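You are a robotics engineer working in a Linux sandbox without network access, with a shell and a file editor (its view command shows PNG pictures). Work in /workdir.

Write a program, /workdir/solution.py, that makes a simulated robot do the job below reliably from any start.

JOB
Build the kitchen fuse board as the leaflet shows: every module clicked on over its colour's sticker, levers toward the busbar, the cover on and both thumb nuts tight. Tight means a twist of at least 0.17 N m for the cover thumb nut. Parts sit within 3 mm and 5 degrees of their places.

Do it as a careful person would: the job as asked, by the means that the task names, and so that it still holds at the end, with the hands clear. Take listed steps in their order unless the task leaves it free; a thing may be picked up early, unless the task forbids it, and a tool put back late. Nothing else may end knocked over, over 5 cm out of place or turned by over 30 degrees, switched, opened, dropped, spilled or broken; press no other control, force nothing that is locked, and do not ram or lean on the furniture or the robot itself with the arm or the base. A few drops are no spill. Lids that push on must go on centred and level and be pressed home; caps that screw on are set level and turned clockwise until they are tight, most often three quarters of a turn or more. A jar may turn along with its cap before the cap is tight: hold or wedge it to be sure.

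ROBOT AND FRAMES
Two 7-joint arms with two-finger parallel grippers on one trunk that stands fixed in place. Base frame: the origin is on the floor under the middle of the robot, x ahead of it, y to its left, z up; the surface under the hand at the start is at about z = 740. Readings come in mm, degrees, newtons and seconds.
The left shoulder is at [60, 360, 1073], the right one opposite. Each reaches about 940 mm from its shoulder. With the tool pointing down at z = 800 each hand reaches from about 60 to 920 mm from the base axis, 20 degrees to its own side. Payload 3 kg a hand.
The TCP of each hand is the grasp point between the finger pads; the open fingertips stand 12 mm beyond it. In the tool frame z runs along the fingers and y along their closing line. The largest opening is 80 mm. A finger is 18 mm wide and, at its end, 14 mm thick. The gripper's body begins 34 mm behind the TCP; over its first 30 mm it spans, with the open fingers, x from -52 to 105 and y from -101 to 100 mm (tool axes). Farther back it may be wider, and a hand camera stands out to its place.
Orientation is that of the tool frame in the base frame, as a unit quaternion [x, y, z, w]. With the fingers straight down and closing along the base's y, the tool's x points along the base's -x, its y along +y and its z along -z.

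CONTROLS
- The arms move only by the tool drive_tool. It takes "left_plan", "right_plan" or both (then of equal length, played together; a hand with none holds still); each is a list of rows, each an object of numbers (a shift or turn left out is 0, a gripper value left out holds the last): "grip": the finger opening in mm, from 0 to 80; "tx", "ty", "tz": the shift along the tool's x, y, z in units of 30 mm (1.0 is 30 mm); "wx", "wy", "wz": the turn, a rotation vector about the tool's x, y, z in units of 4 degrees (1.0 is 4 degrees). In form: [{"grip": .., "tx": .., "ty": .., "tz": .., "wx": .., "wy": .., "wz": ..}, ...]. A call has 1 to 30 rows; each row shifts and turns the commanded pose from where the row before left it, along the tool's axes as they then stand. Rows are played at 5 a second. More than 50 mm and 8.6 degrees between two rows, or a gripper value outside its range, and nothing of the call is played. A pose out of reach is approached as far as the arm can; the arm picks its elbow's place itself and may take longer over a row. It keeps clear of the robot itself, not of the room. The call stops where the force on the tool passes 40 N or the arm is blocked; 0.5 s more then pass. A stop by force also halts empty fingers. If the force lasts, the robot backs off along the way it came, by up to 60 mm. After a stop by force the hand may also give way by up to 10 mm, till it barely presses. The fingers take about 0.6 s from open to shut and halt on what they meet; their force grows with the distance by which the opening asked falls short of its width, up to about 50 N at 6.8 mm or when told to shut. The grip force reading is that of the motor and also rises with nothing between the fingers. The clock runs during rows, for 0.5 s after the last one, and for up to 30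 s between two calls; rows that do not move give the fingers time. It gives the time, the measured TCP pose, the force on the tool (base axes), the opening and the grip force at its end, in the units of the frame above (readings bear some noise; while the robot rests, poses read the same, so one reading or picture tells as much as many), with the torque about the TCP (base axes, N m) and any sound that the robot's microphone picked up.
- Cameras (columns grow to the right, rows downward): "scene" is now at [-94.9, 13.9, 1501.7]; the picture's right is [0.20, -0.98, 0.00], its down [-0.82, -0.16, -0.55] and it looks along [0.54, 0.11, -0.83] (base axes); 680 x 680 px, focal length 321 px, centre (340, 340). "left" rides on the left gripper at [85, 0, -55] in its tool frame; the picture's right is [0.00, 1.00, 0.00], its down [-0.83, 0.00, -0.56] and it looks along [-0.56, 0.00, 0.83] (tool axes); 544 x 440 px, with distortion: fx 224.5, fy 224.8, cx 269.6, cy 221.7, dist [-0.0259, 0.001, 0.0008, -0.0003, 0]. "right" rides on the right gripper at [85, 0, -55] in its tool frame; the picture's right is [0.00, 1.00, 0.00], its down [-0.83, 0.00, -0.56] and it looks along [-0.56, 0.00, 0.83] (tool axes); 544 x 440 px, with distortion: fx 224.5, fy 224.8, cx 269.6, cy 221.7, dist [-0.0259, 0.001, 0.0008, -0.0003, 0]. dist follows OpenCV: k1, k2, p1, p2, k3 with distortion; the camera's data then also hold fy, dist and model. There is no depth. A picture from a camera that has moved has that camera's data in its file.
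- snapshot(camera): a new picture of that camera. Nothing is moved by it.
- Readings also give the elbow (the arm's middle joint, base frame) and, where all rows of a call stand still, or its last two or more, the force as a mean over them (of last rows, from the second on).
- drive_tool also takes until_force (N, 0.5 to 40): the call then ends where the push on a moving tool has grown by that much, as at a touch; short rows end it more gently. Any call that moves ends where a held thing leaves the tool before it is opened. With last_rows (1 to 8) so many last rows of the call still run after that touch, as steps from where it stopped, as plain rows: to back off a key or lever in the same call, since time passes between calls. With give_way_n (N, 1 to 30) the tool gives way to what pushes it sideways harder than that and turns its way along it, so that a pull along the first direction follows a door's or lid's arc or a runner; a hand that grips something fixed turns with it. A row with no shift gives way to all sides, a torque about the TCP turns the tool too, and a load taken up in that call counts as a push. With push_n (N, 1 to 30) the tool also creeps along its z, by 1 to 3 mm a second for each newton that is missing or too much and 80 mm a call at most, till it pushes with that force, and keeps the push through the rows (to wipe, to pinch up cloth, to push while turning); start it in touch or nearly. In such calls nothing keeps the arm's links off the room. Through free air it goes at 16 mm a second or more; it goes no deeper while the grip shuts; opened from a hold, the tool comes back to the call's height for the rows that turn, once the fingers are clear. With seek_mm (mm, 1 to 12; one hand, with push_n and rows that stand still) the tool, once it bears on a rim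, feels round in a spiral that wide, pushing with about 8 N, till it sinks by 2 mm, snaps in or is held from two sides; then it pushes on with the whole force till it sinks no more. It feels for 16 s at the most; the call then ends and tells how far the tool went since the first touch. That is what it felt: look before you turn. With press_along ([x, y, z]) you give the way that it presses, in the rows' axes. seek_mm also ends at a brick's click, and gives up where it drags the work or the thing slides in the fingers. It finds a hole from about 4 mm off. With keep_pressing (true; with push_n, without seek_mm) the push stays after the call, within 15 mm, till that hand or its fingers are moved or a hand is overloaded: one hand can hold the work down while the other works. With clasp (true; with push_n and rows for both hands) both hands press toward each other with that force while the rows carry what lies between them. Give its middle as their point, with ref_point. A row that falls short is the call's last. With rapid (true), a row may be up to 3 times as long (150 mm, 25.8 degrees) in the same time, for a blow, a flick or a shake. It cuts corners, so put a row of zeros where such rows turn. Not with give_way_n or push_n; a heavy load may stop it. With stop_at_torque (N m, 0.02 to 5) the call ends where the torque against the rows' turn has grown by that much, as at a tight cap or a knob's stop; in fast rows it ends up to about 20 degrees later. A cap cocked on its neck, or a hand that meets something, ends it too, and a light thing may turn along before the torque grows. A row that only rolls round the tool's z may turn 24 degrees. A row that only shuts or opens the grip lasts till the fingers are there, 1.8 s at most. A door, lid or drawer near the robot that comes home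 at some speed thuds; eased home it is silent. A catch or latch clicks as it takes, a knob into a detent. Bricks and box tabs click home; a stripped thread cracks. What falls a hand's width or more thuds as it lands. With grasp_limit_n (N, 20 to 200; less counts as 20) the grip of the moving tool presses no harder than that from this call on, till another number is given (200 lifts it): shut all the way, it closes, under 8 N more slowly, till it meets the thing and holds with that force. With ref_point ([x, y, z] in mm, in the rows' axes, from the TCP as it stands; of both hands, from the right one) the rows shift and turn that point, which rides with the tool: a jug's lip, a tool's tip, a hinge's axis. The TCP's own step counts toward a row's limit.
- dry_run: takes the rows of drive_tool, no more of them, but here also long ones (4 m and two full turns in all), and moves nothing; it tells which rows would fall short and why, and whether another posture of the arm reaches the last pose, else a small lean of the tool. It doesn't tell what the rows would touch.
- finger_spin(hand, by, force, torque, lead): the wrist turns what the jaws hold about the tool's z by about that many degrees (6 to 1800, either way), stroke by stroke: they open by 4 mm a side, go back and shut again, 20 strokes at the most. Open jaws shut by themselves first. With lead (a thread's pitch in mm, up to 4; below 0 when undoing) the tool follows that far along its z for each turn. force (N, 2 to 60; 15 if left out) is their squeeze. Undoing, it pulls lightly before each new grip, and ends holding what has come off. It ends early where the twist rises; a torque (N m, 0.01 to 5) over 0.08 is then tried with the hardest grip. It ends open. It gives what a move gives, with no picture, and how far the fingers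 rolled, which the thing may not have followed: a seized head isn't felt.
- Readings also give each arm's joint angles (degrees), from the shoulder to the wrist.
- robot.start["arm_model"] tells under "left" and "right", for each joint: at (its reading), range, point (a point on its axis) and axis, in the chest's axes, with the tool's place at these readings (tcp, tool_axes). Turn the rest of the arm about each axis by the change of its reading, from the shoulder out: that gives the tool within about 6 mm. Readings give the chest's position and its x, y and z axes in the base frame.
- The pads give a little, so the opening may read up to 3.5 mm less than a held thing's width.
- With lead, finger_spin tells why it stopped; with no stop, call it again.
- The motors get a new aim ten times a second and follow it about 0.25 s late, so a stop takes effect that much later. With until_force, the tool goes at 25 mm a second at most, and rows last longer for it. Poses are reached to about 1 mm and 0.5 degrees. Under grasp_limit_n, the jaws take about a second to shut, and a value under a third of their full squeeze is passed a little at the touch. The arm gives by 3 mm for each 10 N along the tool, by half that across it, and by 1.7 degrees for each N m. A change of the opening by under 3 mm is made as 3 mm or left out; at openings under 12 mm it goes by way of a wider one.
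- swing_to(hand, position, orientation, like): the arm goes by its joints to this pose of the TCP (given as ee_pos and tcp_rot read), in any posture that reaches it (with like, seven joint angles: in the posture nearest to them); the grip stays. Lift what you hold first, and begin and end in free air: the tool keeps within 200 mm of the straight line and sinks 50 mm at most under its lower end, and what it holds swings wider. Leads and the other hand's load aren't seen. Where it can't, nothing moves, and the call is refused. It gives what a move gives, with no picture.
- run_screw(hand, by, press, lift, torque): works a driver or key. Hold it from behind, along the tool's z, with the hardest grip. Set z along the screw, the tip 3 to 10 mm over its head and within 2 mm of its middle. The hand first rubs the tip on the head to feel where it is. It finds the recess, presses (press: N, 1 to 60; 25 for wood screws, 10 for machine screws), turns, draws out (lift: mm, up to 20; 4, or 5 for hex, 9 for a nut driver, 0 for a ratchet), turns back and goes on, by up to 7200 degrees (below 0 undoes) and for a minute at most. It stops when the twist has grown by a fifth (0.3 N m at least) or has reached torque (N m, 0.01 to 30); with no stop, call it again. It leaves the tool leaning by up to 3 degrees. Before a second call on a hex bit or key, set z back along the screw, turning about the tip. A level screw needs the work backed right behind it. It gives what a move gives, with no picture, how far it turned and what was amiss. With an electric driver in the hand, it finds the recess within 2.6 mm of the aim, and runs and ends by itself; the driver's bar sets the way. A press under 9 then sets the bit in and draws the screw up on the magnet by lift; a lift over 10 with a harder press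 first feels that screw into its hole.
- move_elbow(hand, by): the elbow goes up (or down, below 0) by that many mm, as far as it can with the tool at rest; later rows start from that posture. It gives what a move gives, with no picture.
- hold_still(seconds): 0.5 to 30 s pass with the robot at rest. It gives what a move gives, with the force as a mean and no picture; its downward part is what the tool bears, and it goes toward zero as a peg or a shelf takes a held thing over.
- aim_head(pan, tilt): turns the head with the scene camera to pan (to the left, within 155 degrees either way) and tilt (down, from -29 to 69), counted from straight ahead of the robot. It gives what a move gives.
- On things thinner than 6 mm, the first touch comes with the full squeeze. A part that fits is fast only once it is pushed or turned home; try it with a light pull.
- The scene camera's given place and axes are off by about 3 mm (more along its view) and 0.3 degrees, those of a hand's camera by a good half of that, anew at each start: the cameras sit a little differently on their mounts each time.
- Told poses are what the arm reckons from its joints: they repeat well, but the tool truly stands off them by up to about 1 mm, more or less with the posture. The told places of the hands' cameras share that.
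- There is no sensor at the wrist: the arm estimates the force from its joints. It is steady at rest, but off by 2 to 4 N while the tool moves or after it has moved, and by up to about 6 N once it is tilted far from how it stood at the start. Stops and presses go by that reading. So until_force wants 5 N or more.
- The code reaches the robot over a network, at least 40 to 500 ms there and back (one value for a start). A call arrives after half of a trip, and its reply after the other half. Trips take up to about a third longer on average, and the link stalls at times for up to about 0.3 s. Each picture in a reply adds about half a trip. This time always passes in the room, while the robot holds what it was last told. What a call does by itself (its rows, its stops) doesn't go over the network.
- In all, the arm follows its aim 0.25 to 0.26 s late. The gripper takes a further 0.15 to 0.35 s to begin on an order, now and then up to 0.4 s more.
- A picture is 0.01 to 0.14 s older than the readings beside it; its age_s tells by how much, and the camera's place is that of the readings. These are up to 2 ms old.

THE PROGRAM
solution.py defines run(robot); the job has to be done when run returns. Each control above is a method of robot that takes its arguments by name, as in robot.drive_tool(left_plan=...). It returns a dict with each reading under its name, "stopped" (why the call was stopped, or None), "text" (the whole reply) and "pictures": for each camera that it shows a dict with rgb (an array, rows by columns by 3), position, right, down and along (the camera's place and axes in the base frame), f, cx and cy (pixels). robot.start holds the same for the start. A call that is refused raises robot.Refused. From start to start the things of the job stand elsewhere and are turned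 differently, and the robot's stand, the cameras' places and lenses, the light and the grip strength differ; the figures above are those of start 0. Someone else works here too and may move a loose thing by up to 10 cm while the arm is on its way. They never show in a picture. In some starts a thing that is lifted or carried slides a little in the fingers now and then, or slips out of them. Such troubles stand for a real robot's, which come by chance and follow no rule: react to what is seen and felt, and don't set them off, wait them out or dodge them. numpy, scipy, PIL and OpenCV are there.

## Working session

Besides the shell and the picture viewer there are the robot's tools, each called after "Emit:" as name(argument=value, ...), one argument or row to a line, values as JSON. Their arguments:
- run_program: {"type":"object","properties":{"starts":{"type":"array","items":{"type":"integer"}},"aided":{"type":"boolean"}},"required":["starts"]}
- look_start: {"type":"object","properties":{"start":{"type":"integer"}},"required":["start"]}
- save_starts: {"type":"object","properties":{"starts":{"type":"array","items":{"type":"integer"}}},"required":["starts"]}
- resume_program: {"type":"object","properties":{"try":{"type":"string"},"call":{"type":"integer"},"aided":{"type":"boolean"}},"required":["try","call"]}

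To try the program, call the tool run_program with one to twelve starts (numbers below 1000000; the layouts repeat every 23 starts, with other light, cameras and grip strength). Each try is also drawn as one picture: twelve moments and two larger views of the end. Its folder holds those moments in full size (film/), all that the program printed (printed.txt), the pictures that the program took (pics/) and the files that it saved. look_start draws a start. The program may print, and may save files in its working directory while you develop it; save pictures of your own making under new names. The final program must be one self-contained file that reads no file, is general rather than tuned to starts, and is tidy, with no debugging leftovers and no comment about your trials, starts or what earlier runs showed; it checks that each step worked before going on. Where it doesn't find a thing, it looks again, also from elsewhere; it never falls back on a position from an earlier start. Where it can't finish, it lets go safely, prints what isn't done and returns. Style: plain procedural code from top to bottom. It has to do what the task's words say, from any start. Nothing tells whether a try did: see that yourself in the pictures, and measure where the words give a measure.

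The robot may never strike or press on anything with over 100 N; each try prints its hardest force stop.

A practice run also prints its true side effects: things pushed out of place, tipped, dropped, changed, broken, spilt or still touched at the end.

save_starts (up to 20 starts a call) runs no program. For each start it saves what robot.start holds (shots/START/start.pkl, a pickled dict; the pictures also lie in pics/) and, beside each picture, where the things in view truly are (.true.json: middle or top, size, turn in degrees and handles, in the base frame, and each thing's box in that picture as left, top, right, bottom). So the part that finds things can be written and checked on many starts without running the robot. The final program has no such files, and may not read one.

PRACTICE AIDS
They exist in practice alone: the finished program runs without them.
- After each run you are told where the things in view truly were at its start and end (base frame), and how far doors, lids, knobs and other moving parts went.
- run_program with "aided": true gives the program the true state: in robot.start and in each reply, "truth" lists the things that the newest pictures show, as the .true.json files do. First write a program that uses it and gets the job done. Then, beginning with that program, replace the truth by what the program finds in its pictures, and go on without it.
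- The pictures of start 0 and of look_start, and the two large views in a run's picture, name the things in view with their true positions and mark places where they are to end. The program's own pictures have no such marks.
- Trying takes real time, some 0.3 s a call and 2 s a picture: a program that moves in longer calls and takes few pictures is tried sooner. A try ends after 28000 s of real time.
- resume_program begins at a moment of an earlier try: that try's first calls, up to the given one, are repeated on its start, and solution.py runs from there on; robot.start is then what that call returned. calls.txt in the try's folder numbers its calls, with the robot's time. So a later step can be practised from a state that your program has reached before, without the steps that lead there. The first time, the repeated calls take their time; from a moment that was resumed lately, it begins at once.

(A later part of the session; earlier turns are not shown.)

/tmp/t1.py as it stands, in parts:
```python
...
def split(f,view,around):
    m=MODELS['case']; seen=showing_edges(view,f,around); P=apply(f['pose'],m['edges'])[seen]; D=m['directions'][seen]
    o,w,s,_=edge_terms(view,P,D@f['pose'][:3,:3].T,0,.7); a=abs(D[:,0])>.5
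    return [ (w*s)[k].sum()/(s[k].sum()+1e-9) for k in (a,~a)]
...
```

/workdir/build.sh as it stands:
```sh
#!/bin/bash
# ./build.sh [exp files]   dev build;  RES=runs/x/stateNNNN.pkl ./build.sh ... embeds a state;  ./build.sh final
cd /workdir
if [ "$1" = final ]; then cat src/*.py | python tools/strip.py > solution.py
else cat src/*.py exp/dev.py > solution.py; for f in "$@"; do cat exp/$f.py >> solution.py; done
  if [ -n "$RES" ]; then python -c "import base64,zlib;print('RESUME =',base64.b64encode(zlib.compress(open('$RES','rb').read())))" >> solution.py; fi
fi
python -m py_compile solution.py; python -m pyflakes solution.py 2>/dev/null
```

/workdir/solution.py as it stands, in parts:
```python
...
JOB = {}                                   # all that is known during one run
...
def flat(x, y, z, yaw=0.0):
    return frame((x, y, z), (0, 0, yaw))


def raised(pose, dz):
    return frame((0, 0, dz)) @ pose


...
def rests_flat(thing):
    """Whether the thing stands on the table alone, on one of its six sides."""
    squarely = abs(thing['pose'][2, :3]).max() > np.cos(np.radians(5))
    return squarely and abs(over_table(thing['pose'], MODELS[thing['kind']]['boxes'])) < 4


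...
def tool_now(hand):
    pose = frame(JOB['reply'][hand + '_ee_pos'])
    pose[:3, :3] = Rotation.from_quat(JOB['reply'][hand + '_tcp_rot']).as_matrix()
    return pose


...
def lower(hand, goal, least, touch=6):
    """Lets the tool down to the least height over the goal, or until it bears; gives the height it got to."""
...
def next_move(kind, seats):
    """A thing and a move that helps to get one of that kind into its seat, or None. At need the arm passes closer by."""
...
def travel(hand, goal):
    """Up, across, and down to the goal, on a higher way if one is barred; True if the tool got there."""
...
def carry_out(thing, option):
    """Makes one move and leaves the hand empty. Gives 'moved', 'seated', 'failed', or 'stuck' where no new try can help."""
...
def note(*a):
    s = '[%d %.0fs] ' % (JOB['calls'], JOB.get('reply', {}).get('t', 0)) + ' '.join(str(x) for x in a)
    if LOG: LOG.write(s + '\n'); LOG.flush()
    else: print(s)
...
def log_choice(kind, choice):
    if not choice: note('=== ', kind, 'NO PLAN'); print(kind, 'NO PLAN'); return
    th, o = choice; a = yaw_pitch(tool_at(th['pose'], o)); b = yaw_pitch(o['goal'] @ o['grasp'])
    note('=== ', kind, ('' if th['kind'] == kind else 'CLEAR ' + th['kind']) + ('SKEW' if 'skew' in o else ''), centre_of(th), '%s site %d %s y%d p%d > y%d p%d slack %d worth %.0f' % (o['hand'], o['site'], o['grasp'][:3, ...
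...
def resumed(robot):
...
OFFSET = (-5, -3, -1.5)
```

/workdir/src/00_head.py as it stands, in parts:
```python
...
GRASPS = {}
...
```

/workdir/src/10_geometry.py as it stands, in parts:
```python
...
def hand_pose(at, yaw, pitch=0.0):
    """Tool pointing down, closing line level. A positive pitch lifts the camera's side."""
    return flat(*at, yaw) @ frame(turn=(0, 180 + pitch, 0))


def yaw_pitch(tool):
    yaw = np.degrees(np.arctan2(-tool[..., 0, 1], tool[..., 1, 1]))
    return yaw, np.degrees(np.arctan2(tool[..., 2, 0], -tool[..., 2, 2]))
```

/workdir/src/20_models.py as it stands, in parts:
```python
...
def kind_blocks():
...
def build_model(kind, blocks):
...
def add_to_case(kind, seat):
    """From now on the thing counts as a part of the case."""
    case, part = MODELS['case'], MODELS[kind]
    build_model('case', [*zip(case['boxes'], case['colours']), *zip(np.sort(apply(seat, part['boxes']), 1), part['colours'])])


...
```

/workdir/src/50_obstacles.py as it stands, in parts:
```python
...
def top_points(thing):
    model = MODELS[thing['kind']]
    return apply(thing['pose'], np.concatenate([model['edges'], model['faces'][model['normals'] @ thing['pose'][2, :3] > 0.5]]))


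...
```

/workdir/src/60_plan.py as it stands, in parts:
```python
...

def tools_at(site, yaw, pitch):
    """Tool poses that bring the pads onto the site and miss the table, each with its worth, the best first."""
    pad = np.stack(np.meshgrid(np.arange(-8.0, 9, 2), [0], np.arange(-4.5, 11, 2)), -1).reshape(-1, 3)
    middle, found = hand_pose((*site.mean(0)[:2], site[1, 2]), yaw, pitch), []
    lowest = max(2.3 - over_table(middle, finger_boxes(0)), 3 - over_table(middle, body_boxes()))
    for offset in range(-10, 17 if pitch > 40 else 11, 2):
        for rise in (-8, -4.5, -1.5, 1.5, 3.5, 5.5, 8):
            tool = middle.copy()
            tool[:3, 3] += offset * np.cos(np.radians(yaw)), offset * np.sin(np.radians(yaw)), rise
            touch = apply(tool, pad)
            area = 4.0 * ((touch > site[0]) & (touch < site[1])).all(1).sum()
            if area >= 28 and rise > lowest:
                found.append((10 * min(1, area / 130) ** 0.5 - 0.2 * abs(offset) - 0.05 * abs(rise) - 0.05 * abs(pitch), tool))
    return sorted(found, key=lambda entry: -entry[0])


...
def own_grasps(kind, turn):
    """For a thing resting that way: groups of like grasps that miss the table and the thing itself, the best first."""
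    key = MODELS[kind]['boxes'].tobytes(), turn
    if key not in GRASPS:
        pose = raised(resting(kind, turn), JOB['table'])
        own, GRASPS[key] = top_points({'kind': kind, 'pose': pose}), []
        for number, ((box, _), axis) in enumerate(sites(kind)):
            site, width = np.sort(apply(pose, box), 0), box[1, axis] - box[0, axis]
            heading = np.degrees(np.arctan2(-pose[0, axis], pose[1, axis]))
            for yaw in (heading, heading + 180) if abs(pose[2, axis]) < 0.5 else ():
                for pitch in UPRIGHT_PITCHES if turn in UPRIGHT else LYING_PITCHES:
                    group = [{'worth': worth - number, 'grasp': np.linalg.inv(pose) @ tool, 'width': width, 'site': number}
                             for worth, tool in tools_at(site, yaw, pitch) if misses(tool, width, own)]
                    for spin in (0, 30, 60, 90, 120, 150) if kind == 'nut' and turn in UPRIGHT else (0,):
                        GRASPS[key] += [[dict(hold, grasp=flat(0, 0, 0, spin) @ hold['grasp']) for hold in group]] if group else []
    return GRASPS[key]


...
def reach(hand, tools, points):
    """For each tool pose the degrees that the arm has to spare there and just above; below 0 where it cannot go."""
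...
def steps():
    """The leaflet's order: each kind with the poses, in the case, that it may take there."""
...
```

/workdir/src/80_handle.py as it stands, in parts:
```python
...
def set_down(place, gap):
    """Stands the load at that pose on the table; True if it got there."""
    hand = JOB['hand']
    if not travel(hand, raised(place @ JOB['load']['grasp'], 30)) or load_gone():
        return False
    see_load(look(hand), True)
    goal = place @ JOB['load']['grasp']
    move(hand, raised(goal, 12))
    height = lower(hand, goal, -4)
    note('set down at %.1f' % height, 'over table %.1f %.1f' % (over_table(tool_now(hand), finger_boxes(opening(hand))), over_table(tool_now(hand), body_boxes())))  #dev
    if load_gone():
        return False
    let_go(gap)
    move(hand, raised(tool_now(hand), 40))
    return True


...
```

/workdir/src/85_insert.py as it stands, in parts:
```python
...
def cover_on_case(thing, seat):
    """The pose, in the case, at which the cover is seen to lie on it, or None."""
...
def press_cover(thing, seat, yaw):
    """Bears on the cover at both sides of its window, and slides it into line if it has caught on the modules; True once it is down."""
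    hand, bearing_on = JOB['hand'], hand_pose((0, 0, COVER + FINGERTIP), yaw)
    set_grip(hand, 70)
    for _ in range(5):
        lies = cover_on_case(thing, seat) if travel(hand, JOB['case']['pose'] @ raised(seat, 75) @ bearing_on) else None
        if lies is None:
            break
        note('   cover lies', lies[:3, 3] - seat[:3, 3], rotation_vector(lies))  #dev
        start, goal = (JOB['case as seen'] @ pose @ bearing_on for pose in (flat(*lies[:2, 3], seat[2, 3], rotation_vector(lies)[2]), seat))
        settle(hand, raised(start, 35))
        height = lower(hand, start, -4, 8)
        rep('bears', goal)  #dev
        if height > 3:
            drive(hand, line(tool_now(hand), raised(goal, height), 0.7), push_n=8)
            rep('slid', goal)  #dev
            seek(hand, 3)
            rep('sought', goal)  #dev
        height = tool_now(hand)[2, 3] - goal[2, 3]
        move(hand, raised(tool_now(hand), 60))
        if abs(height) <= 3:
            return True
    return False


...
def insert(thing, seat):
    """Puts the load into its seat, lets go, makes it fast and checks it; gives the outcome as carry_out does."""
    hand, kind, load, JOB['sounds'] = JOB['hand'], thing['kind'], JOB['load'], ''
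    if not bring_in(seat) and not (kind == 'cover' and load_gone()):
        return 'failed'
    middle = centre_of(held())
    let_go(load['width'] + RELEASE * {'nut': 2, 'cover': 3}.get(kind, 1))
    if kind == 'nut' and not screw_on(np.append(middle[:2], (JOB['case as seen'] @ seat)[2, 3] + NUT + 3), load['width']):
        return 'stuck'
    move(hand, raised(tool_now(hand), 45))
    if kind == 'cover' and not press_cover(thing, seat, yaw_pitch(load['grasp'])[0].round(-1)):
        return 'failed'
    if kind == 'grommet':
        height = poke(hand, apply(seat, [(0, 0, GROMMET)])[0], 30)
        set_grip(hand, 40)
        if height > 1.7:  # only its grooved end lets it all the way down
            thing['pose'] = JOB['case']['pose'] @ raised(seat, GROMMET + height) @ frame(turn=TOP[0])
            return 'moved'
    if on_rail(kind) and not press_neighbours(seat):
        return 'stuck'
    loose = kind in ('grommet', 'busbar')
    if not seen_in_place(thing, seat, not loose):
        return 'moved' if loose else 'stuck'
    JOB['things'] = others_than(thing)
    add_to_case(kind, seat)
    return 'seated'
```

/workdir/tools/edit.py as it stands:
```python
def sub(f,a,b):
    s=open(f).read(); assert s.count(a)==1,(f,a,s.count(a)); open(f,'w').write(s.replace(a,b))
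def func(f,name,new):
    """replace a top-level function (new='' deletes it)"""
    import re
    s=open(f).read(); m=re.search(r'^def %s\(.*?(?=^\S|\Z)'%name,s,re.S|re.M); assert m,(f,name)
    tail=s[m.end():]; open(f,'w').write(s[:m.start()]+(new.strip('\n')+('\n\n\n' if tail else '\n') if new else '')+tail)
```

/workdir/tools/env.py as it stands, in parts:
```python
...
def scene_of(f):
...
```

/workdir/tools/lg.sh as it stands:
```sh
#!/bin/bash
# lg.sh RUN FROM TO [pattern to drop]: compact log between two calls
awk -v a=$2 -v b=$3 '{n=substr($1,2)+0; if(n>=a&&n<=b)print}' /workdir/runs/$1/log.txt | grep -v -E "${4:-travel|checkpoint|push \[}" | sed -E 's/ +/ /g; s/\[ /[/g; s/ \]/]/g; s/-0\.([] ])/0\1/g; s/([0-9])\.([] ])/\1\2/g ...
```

Emit:
resume_program(
  try="026_start57",
  call=911,
)

```text
start 57: the program ran to its end; ended at 1142 s after 66 calls; force stops 0; side effects: none; picture: runs/032_start57/film.png
truly, at the start (base frame, mm): fuse board case middle [591.0, 124.0, 776.0], turned 98.0 degrees; cable entry grommet middle [258.0, -182.0, 751.0], turned -4.0 degrees; cable entry grommet middle [241.0, 80.0, 751.0], turned 86.0 degrees; cable entry grommet middle [296.0, 199.0, 751.0], turned 67.0 degrees; yellow busbar middle [388.0, 46.0, 753.0], turned 78.0 degrees; fuse board cover middle [572.0, -143.0, 754.0], turned -173.0 degrees; red isolator middle [354.0, -123.0, 777.0], turned 176.0 degrees; yellow safety trip middle [271.0, -100.0, 758.0], turned 96.0 degrees; black hob breaker middle [775.0, -152.0, 777.0], turned -148.0 degrees; purple oven breaker middle [911.0, -66.0, 777.0], turned -174.0 degrees; blue worktop breaker middle [403.0, -163.0, 777.0], turned -176.0 degrees; orange washer breaker middle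 [733.0, 139.0, 777.0], turned -159.0 degrees; pink fridge breaker middle [801.0, -26.0, 777.0], turned -176.0 degrees; green lighting breaker middle [733.0, 8.0, 777.0], turned -179.0 degrees; blanking module middle [787.0, 96.0, 773.0], turned -175.0 degrees; rail end stop middle [858.0, -16.0, 759.0], turned 157.0 degrees
truly, at the end (base frame, mm): fuse board case middle [591.0, 124.0, 776.0], turned 98.0 degrees; cable entry grommet middle [506.0, 164.0, 758.0], turned 98.0 degrees; cable entry grommet middle [513.0, 113.0, 758.0], turned 98.0 degrees; cable entry grommet middle [520.0, 62.0, 758.0], turned 98.0 degrees; fuse board cover middle [591.0, 125.0, 784.0], turned 98.0 degrees; red isolator middle [603.0, 44.0, 783.0], turned 98.0 degrees; yellow safety trip middle [598.0, 80.0, 783.0], turned 98.0 degrees; black hob breaker middle [594.0, 107.0, 783.0], turned 98.0 degrees; purple oven breaker middle [591.0, 124.0, 783.0], turned 98.0 degrees; blue worktop breaker middle [589.0, 142.0, 783.0], turned 98.0 degrees; orange washer breaker middle [586.0, 160.0, 783.0], turned 98.0 degrees; pink fridge breaker middle [584.0, 178.0, 783.0], turned 98.0 degrees; green lighting breaker middle [581.0, 196.0, 783.0], turned 98.0 degrees; blanking module middle [579.0, 213.0, 779.0], turned -82.0 degrees; rail end stop middle [577.0, 227.0, 765.0], turned 98.0 degrees; cover thumb nut middle [290.0, 308.0, 748.0], turned -20.0 degrees
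seated
## hung off [-0.2  0.1 29.7] turn [ 0.1 -0.1  0.1] F [-1.   2.5 -4. ] op 56.6
fit cover cover shift [ 2.2 -3.9 17.8] turn [ 2.6  7.  -1.6] sharp 0.71 n 407 [0.19, 0.24, 0.47, 0.64, 0.71, 0.55]
cover lies [-3.3 -0.  17.9] [ 6.5 -3.6 -1.6]
## bears off [-3.7 -0.3 18.6] turn [ 0.3 -0.3 -1.7] F [0.4 0.4 3.5] op 68.5
## slid off [-1.4  0.2 18.5] turn [-0.4  0.2 -0.2] F [-2.5 -0.3  7.6] op 68.5
! drive_tool {'push_n': 9, 'seek_mm': 3} ['the left tool went since the first touch: [-1.4, -1.7, -16.8]', 'stopped in row 3 (
## sought off [-2.8  2.1  2.1] turn [ 0.4 -0.1 -0.2] F [-0.   1.1  5.1] op 71.0
```

```bash
cd /workdir && sed -i 's/^OFFSET = .*/OFFSET = (8, 6, 3)/' solution.py
```

```text
(no output)
```

Emit:
resume_program(
  try="026_start57",
  call=911,
)

```text
start 57: the program ran to its end; ended at 1257 s after 108 calls; force stops 0; side effects: none; picture: runs/033_start57/film.png
truly, at the start (base frame, mm): fuse board case middle [591.0, 124.0, 776.0], turned 98.0 degrees; cable entry grommet middle [258.0, -182.0, 751.0], turned -4.0 degrees; cable entry grommet middle [241.0, 80.0, 751.0], turned 86.0 degrees; cable entry grommet middle [296.0, 199.0, 751.0], turned 67.0 degrees; yellow busbar middle [388.0, 46.0, 753.0], turned 78.0 degrees; fuse board cover middle [572.0, -143.0, 754.0], turned -173.0 degrees; red isolator middle [354.0, -123.0, 777.0], turned 176.0 degrees; yellow safety trip middle [271.0, -100.0, 758.0], turned 96.0 degrees; black hob breaker middle [775.0, -152.0, 777.0], turned -148.0 degrees; purple oven breaker middle [911.0, -66.0, 777.0], turned -174.0 degrees; blue worktop breaker middle [403.0, -163.0, 777.0], turned -176.0 degrees; orange washer breaker middle [733.0, 139.0, 777.0], turned -159.0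 degrees; pink fridge breaker middle [801.0, -26.0, 777.0], turned -176.0 degrees; green lighting breaker middle [733.0, 8.0, 777.0], turned -179.0 degrees; blanking module middle [787.0, 96.0, 773.0], turned -175.0 degrees; rail end stop middle [858.0, -16.0, 759.0], turned 157.0 degrees
truly, at the end (base frame, mm): fuse board case middle [592.0, 124.0, 776.0], turned 98.0 degrees; cable entry grommet middle [506.0, 164.0, 758.0], turned 98.0 degrees; cable entry grommet middle [514.0, 113.0, 758.0], turned 98.0 degrees; cable entry grommet middle [521.0, 62.0, 758.0], turned 98.0 degrees; fuse board cover middle [589.0, 134.0, 801.0], turned 97.0 degrees; red isolator middle [603.0, 44.0, 783.0], turned 98.0 degrees; yellow safety trip middle [598.0, 80.0, 783.0], turned 98.0 degrees; black hob breaker middle [594.0, 106.0, 783.0], turned 98.0 degrees; purple oven breaker middle [592.0, 124.0, 783.0], turned 98.0 degrees; blue worktop breaker middle [589.0, 142.0, 783.0], turned 98.0 degrees; orange washer breaker middle [587.0, 160.0, 783.0], turned 98.0 degrees; pink fridge breaker middle [584.0, 178.0, 783.0], turned 98.0 degrees; green lighting breaker middle [581.0, 196.0, 783.0], turned 98.0 degrees; blanking module middle [579.0, 213.0, 779.0], turned -82.0 degrees; rail end stop middle [577.0, 227.0, 765.0], turned 98.0 degrees; cover thumb nut middle [290.0, 308.0, 748.0], turned -20.0 degrees
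  0.7 -2.9] op 56.6
fit cover cover shift [-5.5  6.9 18.9] turn [-1.9 -7.2  2.7] sharp 0.67 n 378 [0.3, 0.19, 0.27, 0.67, 0.47, 0.63]
cover lies [ 6.9  2.8 19.1] [-6.8  2.9  2.7]
## bears off [ 6.4  1.5 22.9] turn [-0.1  0.   2.8] F [-2.8  1.4  4.6] op 69.4
## slid off [ 2.8  0.7 22.5] turn [-0.6 -0.3  0.7] F [4.6 3.5 9.2] op 69.4
! drive_tool {'push_n': 9, 'seek_mm': 3} ['the left tool went since the first touch: [0.2, 0.8, 0.8]']
## sought off [ 3.3  0.2 23.2] turn [-0.9 -0.2  3.1] F [-0.3  1.7 11.7] op 69.4
fit cover cover shift [-3.6  9.4 17.3] turn [-2.7 -7.4 -2.7] sharp 0.71 n 359 [0.16, 0.12, 0.23, 0.71, 0.48, 0.62]
cover lies [ 8.8  0.6 17.4] [-6.9  3.7 -2.7]
## bears off [ 8.3  0.6 24.9] turn [ 0.4  0.3 -2.6] F [0.2 2.1 1.5] op 69.4
## slid off [ 1.  -0.9 23.6] turn [-0.4 -0.2 -0. ] F [4.1 2.4 6.6] op 69.4
! drive_tool {'push_n': 9, 'seek_mm': 3} ['the left tool went since the first touch: [3.2, 2.2, -2.6]']
## sought off [ 2.7 -4.3 21.3] turn [-3.6  1.   4. ] F [1.5 1.2 8.4] op 69.4
fit cover cover shift [-1.7 10.2 17.6] turn [-2.6 -7.3 -1.4] sharp 0.73 n 366 [0.13, 0.47, 0.36, 0.73, 0.72, 0.24]
cover lies [ 9.4 -1.5 17.8] [-6.9  3.6 -1.4]
## bears off [ 9.1 -1.5 24.2] turn [-0.5  0.2 -1.2] F [ 0.  -0.5  3.5] op 69.4
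## slid off [ 2.1 -0.8 24.1] turn [-0.1 -0.2  0.5] F [3.3 1.9 7.2] op 69.4
! drive_tool {'push_n': 9, 'seek_mm': 3} ['the left tool went since the first touch: [-0.8, -0.5, -0.9]']
## sought off [ 1.6  0.  23.1] turn [-0.2  0.3  3.4] F [-3.3 -3.1  7.6] op 69.8
fit cover cover shift [-2.3  7.8 17.4] turn [-2.7 -7.3 -1.4] sharp 0.71 n 372 [0.14, 0.49, 0.27, 0.71, 0.44, 0.62]
cover lies [ 7.1 -0.5 17.6] [-6.8  3.7 -1.4]
## bears off [ 6.2 -0.3 23.9] turn [-0.6  0.1 -1.4] F [0.3 2.6 5.1] op 69.4
## slid off [ 2.1 -1.6 23.1] turn [-0.1 -0.2  0.1] F [3.9 1.9 8.2] op 69.4
! drive_tool {'push_n': 9, 'seek_mm': 3} ['the left tool went since the first touch: [-0.3, 4.9, -2.9]']
## sought off [ 6.8 -1.8 20.2] turn [-4.3  1.1  1.4] F [-3.6  6.5  8.7] op 69.1
fit cover cover shift [-2.5 10.7 17.3] turn [-2.7 -7.3 -1.9] sharp 0.72 n 358 [0.15, 0.44, 0.26, 0.71, 0.72, 0.5]
cover lies [10.  -0.7 17.5] [-6.9  3.7 -1.9]
## bears off [10.2 -0.8 24.7] turn [-0.2  0.1 -1.9] F [0.2 2.6 3.6] op 69.4
## slid off [ 1.5 -1.5 23.5] turn [-0.5  0.1  0.5] F [4.4 1.1 7.6] op 69.4
! drive_tool {'push_n': 9, 'seek_mm': 3} ['the left tool went since the first touch: [-0.2, 0.0, -0.8]']
## sought off [ 1.3 -1.4 23. ] turn [-0.6 -0.2  4. ] F [-1.2  2.5 11.9] op 69.4
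```

```bash
cd /workdir && cat > /tmp/ed4.py <<'EOF'
exec(open('tools/edit.py').read())
I='src/85_insert.py'
sub(I,"""    for _ in range(5):
        lies = cover_on_case(thing, seat) if travel(hand, JOB['case']['pose'] @ raised(seat, 75) @ bearing_on) else None
        if lies is None:
            break
""","""    for tries_left in (2, 1, 0):
        lies = cover_on_case(thing, seat) if travel(hand, JOB['case']['pose'] @ raised(seat, 75) @ bearing_on) else None
        if lies is not None:
            thing['pose'] = JOB['case']['pose'] @ lies
        if lies is None or not tries_left:
            break
""")
sub(I,"""[0].round(-1)):
        return 'failed'""","""[0].round(-1)):
        return 'failed' if rests_flat(thing) else 'moved'""")
EOF
python /tmp/ed4.py; cat > exp/e17.py <<'EOF'

_hang = hang_cover
def hang_cover(seat):
    o = OFFSET.pop(0) if OFFSET else (0, 0, 0)
    return _hang(flat(*o[:2], 0, o[2]) @ seat)
def run(robot):
    resumed(robot)
    print(install(*JOB['to do'][0]))
    print(''.join(l[l.index(']') + 1:][:130].strip() + '\n' for l in open('log.txt') if any(k in l for k in ('===', 'gripped', 'hung', 'lies', 'sought', 'set down')))[-1500:])
def install(kind, seats):
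    for _ in range(6):
        choice = next_move(kind, seats); log_choice(kind, choice)
        outcome = carry_out(*choice) if choice else 'no plan'
        if outcome != 'moved': return outcome
EOF
RES=runs/026_start57/state0911.pkl ./build.sh e17; echo "OFFSET = [(8, 6, 3), (-7, 2, 0)]" >> solution.py
```

```text
(no output)
```

Emit:
resume_program(
  try="026_start57",
  call=911,
)

```text
start 57: the program ran to its end; ended at 1209 s after 99 calls; force stops 0; side effects: none; picture: runs/034_start57/film.png
truly, at the start (base frame, mm): fuse board case middle [591.0, 124.0, 776.0], turned 98.0 degrees; cable entry grommet middle [258.0, -182.0, 751.0], turned -4.0 degrees; cable entry grommet middle [241.0, 80.0, 751.0], turned 86.0 degrees; cable entry grommet middle [296.0, 199.0, 751.0], turned 67.0 degrees; yellow busbar middle [388.0, 46.0, 753.0], turned 78.0 degrees; fuse board cover middle [572.0, -143.0, 754.0], turned -173.0 degrees; red isolator middle [354.0, -123.0, 777.0], turned 176.0 degrees; yellow safety trip middle [271.0, -100.0, 758.0], turned 96.0 degrees; black hob breaker middle [775.0, -152.0, 777.0], turned -148.0 degrees; purple oven breaker middle [911.0, -66.0, 777.0], turned -174.0 degrees; blue worktop breaker middle [403.0, -163.0, 777.0], turned -176.0 degrees; orange washer breaker middle [733.0, 139.0, 777.0], turned -159.0 degrees; pink fridge breaker middle [801.0, -26.0, 777.0], turned -176.0 degrees; green lighting breaker middle [733.0, 8.0, 777.0], turned -179.0 degrees; blanking module middle [787.0, 96.0, 773.0], turned -175.0 degrees; rail end stop middle [858.0, -16.0, 759.0], turned 157.0 degrees
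truly, at the end (base frame, mm): fuse board case middle [591.0, 124.0, 776.0], turned 98.0 degrees; cable entry grommet middle [506.0, 164.0, 758.0], turned 98.0 degrees; cable entry grommet middle [513.0, 113.0, 758.0], turned 98.0 degrees; cable entry grommet middle [520.0, 62.0, 758.0], turned 98.0 degrees; yellow busbar middle [638.0, 141.0, 757.0], turned 98.0 degrees; fuse board cover middle [480.0, -73.0, 769.0], turned 161.0 degrees; red isolator middle [603.0, 44.0, 783.0], turned 98.0 degrees; yellow safety trip middle [598.0, 80.0, 783.0], turned 98.0 degrees; black hob breaker middle [594.0, 106.0, 783.0], turned 98.0 degrees; purple oven breaker middle [591.0, 124.0, 783.0], turned 98.0 degrees; blue worktop breaker middle [589.0, 142.0, 783.0], turned 98.0 degrees; orange washer breaker middle [586.0, 160.0, 783.0], turned 98.0 degrees; pink fridge breaker middle [584.0, 178.0, 783.0], turned 98.0 degrees; green lighting breaker middle [581.0, 196.0, 783.0], turned 98.0 degrees; blanking module middle [579.0, 213.0, 779.0], turned -82.0 degrees; rail end stop middle [577.0, 227.0, 765.0], turned 98.0 degrees
failed
===  cover  [ 572.1 -141.7  753.6] left site 2 [112.3   0.   26.5] y-83 p0 > y30 p0 slack 14 worth 25 to [400.  -17.5]
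gripped 25.0 of 25.400000000000006 off [ 0.5 -0.1 -0.3]
set down at -0.8 over table 14.6 60.2
===  cover  [399.8 -17.8 754.1] left site 0 [ 0.  51.5 26.5] y120 p0 > y-82 p0 slack 14 worth 18 SEAT
gripped 56.6 of 57.0 off [-1.2  0.2 -0.1]
## hung off [-0.2  0.5 29.6] turn [-0.1 -0.1  0. ] F [ 0.3  1.6 -3.7] op 56.6
cover lies [ 5.7  2.9 18.9] [-6.8  2.9  2.5]
## sought off [ 2.  -0.7 23.4] turn [-0.2  0.   4.8] F [5.3 3.3 9.4] op 69.4
cover lies [ 6.7 -0.1 17.6] [-6.8  3.6 -1.6]
## sought off [ 1.3 -0.  22.7] turn [-0.6 -0.1  3.2] F [ 0.7  6.6 11.6] op 69.1
===  cover  [588.9 131.1 801.7] right site 3 [-112.3    0.    33.5] y6 p0 > y90 p7 slack 9 worth 21 to [ 460. -120.]
gripped 25.0 of 25.400000000000006 off [ 0.3 -0.3 -0.2]
```

```bash
cd /workdir && W=200 tools/lg.sh 034_start57 988 1320 'checkpoint|push \[' | tail -14; awk '$1>=1000' runs/034_start57/trace.txt | sed -E 's/ +/ /g; s/\[ /[/g; s/ \]/]/g' | cut -c1-150
```

```text
[988] travel left [591.2 124.3 885] [-82 0] lifts 0 0 
[991] fit case case shift [0 0 -0.9] turn [0 0 0] sharp 0.69 n 777 
[991] fit cover cover shift [-2.3 6.8 17.6] turn [-2.6 -7.4 -1.7] sharp 0.71 n 380 [0.13, 0.42, 0.26, 0.61, 0.71, 0.68]
[991] === cover [588.9 131.1 801.7] right site 3 [-112.3 0 33.5] y6 p0 > y90 p7 slack 9 worth 21 to [460 -120]
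[991] travel left [380 460 1330] [0 0] lifts 0 0 
[994] travel right [598.3 20.6 917.8] [6 0] lifts 0 0 
[997] fit seen cover shift [-0.3 1.2 -0.6] turn [0.2 0 -0.1] sharp 0.75 n 411 [0.73, 0.73, 0.73]
[999] fit seen cover shift [0.1 -0.1 0.2] turn [0 0.1 0] sharp 0.71 n 270 [0.7, 0.7, 0.7]
[1005] gripped 25.0 of 25.400000000000006 off [0.3 -0.3 -0.2]
[1005] travel right [572.3 -120.3 803.8] [90 7] lifts 60 90 
[1006] travel right [572.3 -120.3 803.8] [90 7] lifts 0 90 
[1007] ! swing_to ['stopped (right hand): the held thing left the tool']
[1008] put back 0.0
1000 drive r [-103. 7.9 108.7] [6.2 -0.] F [0.2 2.7 0.3] T [-29. 2. -8.] op 34.6 
1001 drive r [-102.5 7.7 95.2] [5.7 -0.1] F [-0.2 0.3 -1.3] T [-12. 12. 11.] op 34.6 
1002 drive r [-102.7 7.2 90.6] [6.2 0.5] F [1.9 2.5 -0.4] T [-43. 32. 0.] op 34.6 
1003 drive r [-102.7 7.3 86.8] [6.2 -0.1] F [1.2 0.5 -0.7] T [12. 12. 0.] op 34.6 
1004 drive r [-102.8 7.8 87.2] [5.8 0.5] F [0.8 1.5 0.8] T [-11. 17. -11.] op 34.6 
1005 drive r [-102.9 7.8 87.2] [5.9 0.5] F [0.5 1.6 1.] T [-4. 21. -6.] op 25.0 
1006 drive r [-102.9 8.2 147.3] [5.8 0.6] F [0.1 2.1 -6.] T [-9. 58. -8.] op 25.0 
1007 swing r [-216.9 42.4 154.9] [75.5 5.1] F [-0.3 1.6 0.2] T [-7. -2. 0.] op 0.0 STOP 
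1008 drive r [-217.5 42.1 154.9] [75.5 5.1] F [0.4 2.5 -0.5] T [-18. 6. -9.] op 0.0 
1009 drive r [-217.5 42.2 154.9] [75.5 5.1] F [0.4 2.5 -0.5] T [-20. 6. -7.] op 33.9 
1010 drive r [-217.5 41.6 194.9] [75.5 5.] F [-0.3 0.2 -0.8] T [-10. 5. -10.] op 33.9 
```

```bash
cd /workdir && cat > /tmp/ed5.py <<'EOF'
exec(open('tools/edit.py').read())
I='src/85_insert.py'; P='src/60_plan.py'
sub(I,"""    for tries_left in (2, 1, 0):
        lies = cover_on_case(thing, seat) if travel(hand, JOB['case']['pose'] @ raised(seat, 75) @ bearing_on) else None
        if lies is not None:
            thing['pose'] = JOB['case']['pose'] @ lies
        if lies is None or not tries_left:
            break
""","""    for _ in range(5):
        lies = cover_on_case(thing, seat) if travel(hand, JOB['case']['pose'] @ raised(seat, 75) @ bearing_on) else None
        if lies is None:
            break
        thing['pose'] = JOB['case']['pose'] @ lies
""")
sub(I,"else 'moved'\n    if kind == 'grommet'","else 'stuck'\n    if kind == 'grommet'")
sub(P,"""def tools_at(site, yaw, pitch):
    \"\"\"Tool poses that bring the pads onto the site and miss the table, each with its worth, the best first.\"\"\"""",
"""def tools_at(site, yaw, pitch, least):
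    \"\"\"Tool poses that bring the least area of the pads onto the site and miss the table, each with its worth, the best first.\"\"\"""")
sub(P,"if area >= 28 and","if area >= least and")
sub(P,"""        own, GRASPS[key] = top_points({'kind': kind, 'pose': pose}), []
""","""        own, least, GRASPS[key] = top_points({'kind': kind, 'pose': pose}), 130 if kind == 'cover' else 28, []
""")
sub(P,"tools_at(site, yaw, pitch) if","tools_at(site, yaw, pitch, least) if")
EOF
python /tmp/ed5.py; ./build.sh; export OMP_NUM_THREADS=1; cat > /tmp/tc.py <<'EOF'
exec(open('/workdir/tools/env.py').read())
import glob
for f in sorted(glob.glob('runs/01[047]_start*')):
    s=f.split('start')[1]
    if not os.path.exists('view/scene%s.pkl'%s): continue
    scene_of(f); build_model('case',kind_blocks()['case'])
    st=steps()
    for kind,seats in st[:-3]: add_to_case(kind,seats[0])
    JOB['things']=[t for t in JOB['things'] if t['kind'] in ('case','cover','nut')]
    out=[]
    for k in range(5):
        c=next_move('cover',st[-3][1])
        if not c: out.append('NO PLAN'); break
        th,o=c; JOB['hand']=o['hand']; out.append('%s %s s%d %s p%d'%(th['kind'],o['hand'][0],o['site'],o['grasp'][:3,3].round(1),yaw_pitch(th['pose']@o['grasp'])[1])); th['pose']=o['goal']
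        if 'seat' in o:
            b=o['goal']@hand_pose((0,0,40),yaw_pitch(o['grasp'])[0].round(-1)); out.append('press spare %s'%reach(o['hand'],b[None],JOB['strangers']).round()); break
    print(s,' | '.join(out))
EOF
timeout 550 python /tmp/tc.py
```

```text
23 cover l s2 [112.3   0.   26.5] p7 | cover l s0 [ 0.  51.5 26.5] p0 | press spare [40.]
30 cover r s1 [  0.  -51.5  26.5] p0 | cover l s0 [ 0.  51.5 26.5] p0 | press spare [22.]
33 cover l s1 [  0.  -51.5  29.5] p0 | cover r s0 [ 0.  51.5 26.5] p0 | press spare [53.]
37 cover r s0 [ 0.  51.5 26.5] p0 | press spare [50.]
24 cover l s1 [  0.  -51.5  26.5] p0 | cover l s0 [ 0.  51.5 26.5] p0 | press spare [38.]
25 cover l s1 [  0.  -51.5  29.5] p0 | cover l s0 [ 0.  51.5 26.5] p0 | press spare [59.]
26 cover l s1 [  0.  -51.5  26.5] p0 | cover l s0 [ 0.  51.5 26.5] p0 | press spare [59.]
27 cover l s2 [112.3   0.   26.5] p0 | cover l s0 [ 0.  51.5 26.5] p0 | press spare [54.]
28 cover l s1 [  0.  -51.5  29.5] p0 | cover l s0 [ 0.  51.5 26.5] p0 | press spare [35.]
29 cover l s1 [  0.  -51.5  29.5] p0 | cover r s0 [ 0.  51.5 26.5] p0 | press spare [58.]
31 cover r s1 [  0.  -51.5  26.5] p0 | cover r s0 [ 0.  51.5 26.5] p0 | press spare [56.]
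32 cover r s1 [  0.  -51.5  26.5] p0 | cover r s0 [ 0.  51.5 26.5] p0 | press spare [56.]
34 cover r s2 [112.3   0.   26.5] p15 | cover r s0 [-2.  51.5 26.5] p0 | press spare [46.]
35 cover l s2 [112.3   0.   26.5] p0 | cover l s0 [ 0.  51.5 26.5] p0 | press spare [53.]
39 cover l s2 [112.3   0.   26.5] p0 | cover l s0 [ 0.  51.5 26.5] p0 | press spare [54.]
40 cover l s2 [112.3   0.   26.5] p0 | cover l s0 [ 0.  51.5 26.5] p0 | press spare [44.]
41 cover l s1 [  0.  -51.5  29.5] p0 | cover l s0 [ 0.  51.5 26.5] p0 | press spare [55.]
42 cover l s2 [112.3   0.   26.5] p0 | cover l s0 [ 0.  51.5 26.5] p0 | press spare [53.]
43 cover l s1 [  0.  -51.5  26.5] p0 | cover l s0 [ 0.  51.5 26.5] p0 | press spare [55.]
44 cover l s1 [  0.  -51.5  26.5] p0 | cover l s0 [ 0.  51.5 26.5] p0 | press spare [53.]
45 cover l s1 [  0.  -51.5  26.5] p0 | cover l s0 [ 0.  51.5 26.5] p0 | press spare [44.]
59 cover l s1 [  0.  -51.5  29.5] p6 | cover r s0 [ 0.  51.5 26.5] p0 | press spare [52.]
```

```bash
cd /workdir && cat > tools/strip.py <<'EOF'
import sys
out, dedent = [], 0
for l in sys.stdin.read().split('\n'):
    if l.endswith('#dev'):
        if 'resumed(robot)' in l: dedent = 2
        continue
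    if dedent: l = l[4:]; dedent -= 1
    out.append(l)
text = '\n'.join(out).replace('\n\n# -----', '\n\n\n# -----').replace('\n\n\n\n', '\n\n\n')
sys.stdout.write(text.rstrip('\n') + '\n')
EOF
python - <<'EOF'
exec(open('/workdir/tools/edit.py').read())
sub('/workdir/src/80_handle.py',"""    height = lower(hand, goal, -4)
    note('set down at %.1f' % height,""","""    lower(hand, goal, -4)
    note('set down at %.1f' % (tool_now(hand) - goal)[2, 3],""")
EOF
./build.sh final; wc solution.py; grep -n -E "note\(|rep\(|log_|checkpoint|#dev" solution.py; tail -15 solution.py; ./build.sh; cp -r src src_bak3
```

```text
 1901 12280 96532 solution.py
            return outcome == 'seated'
    return False


def run(robot):
    begin(robot)
    survey()
    while JOB['to do'] and install(*JOB['to do'][0]):
        JOB['to do'].pop(0)
    for hand in sorted(SIDE, key=lambda hand: hand != JOB['hand']):
        park(hand)
    if JOB['to do']:
        print('Not done:', ', '.join(kind for kind, _ in JOB['to do']))
    else:
        print('The fuse board is built and both nuts are tight.')
```

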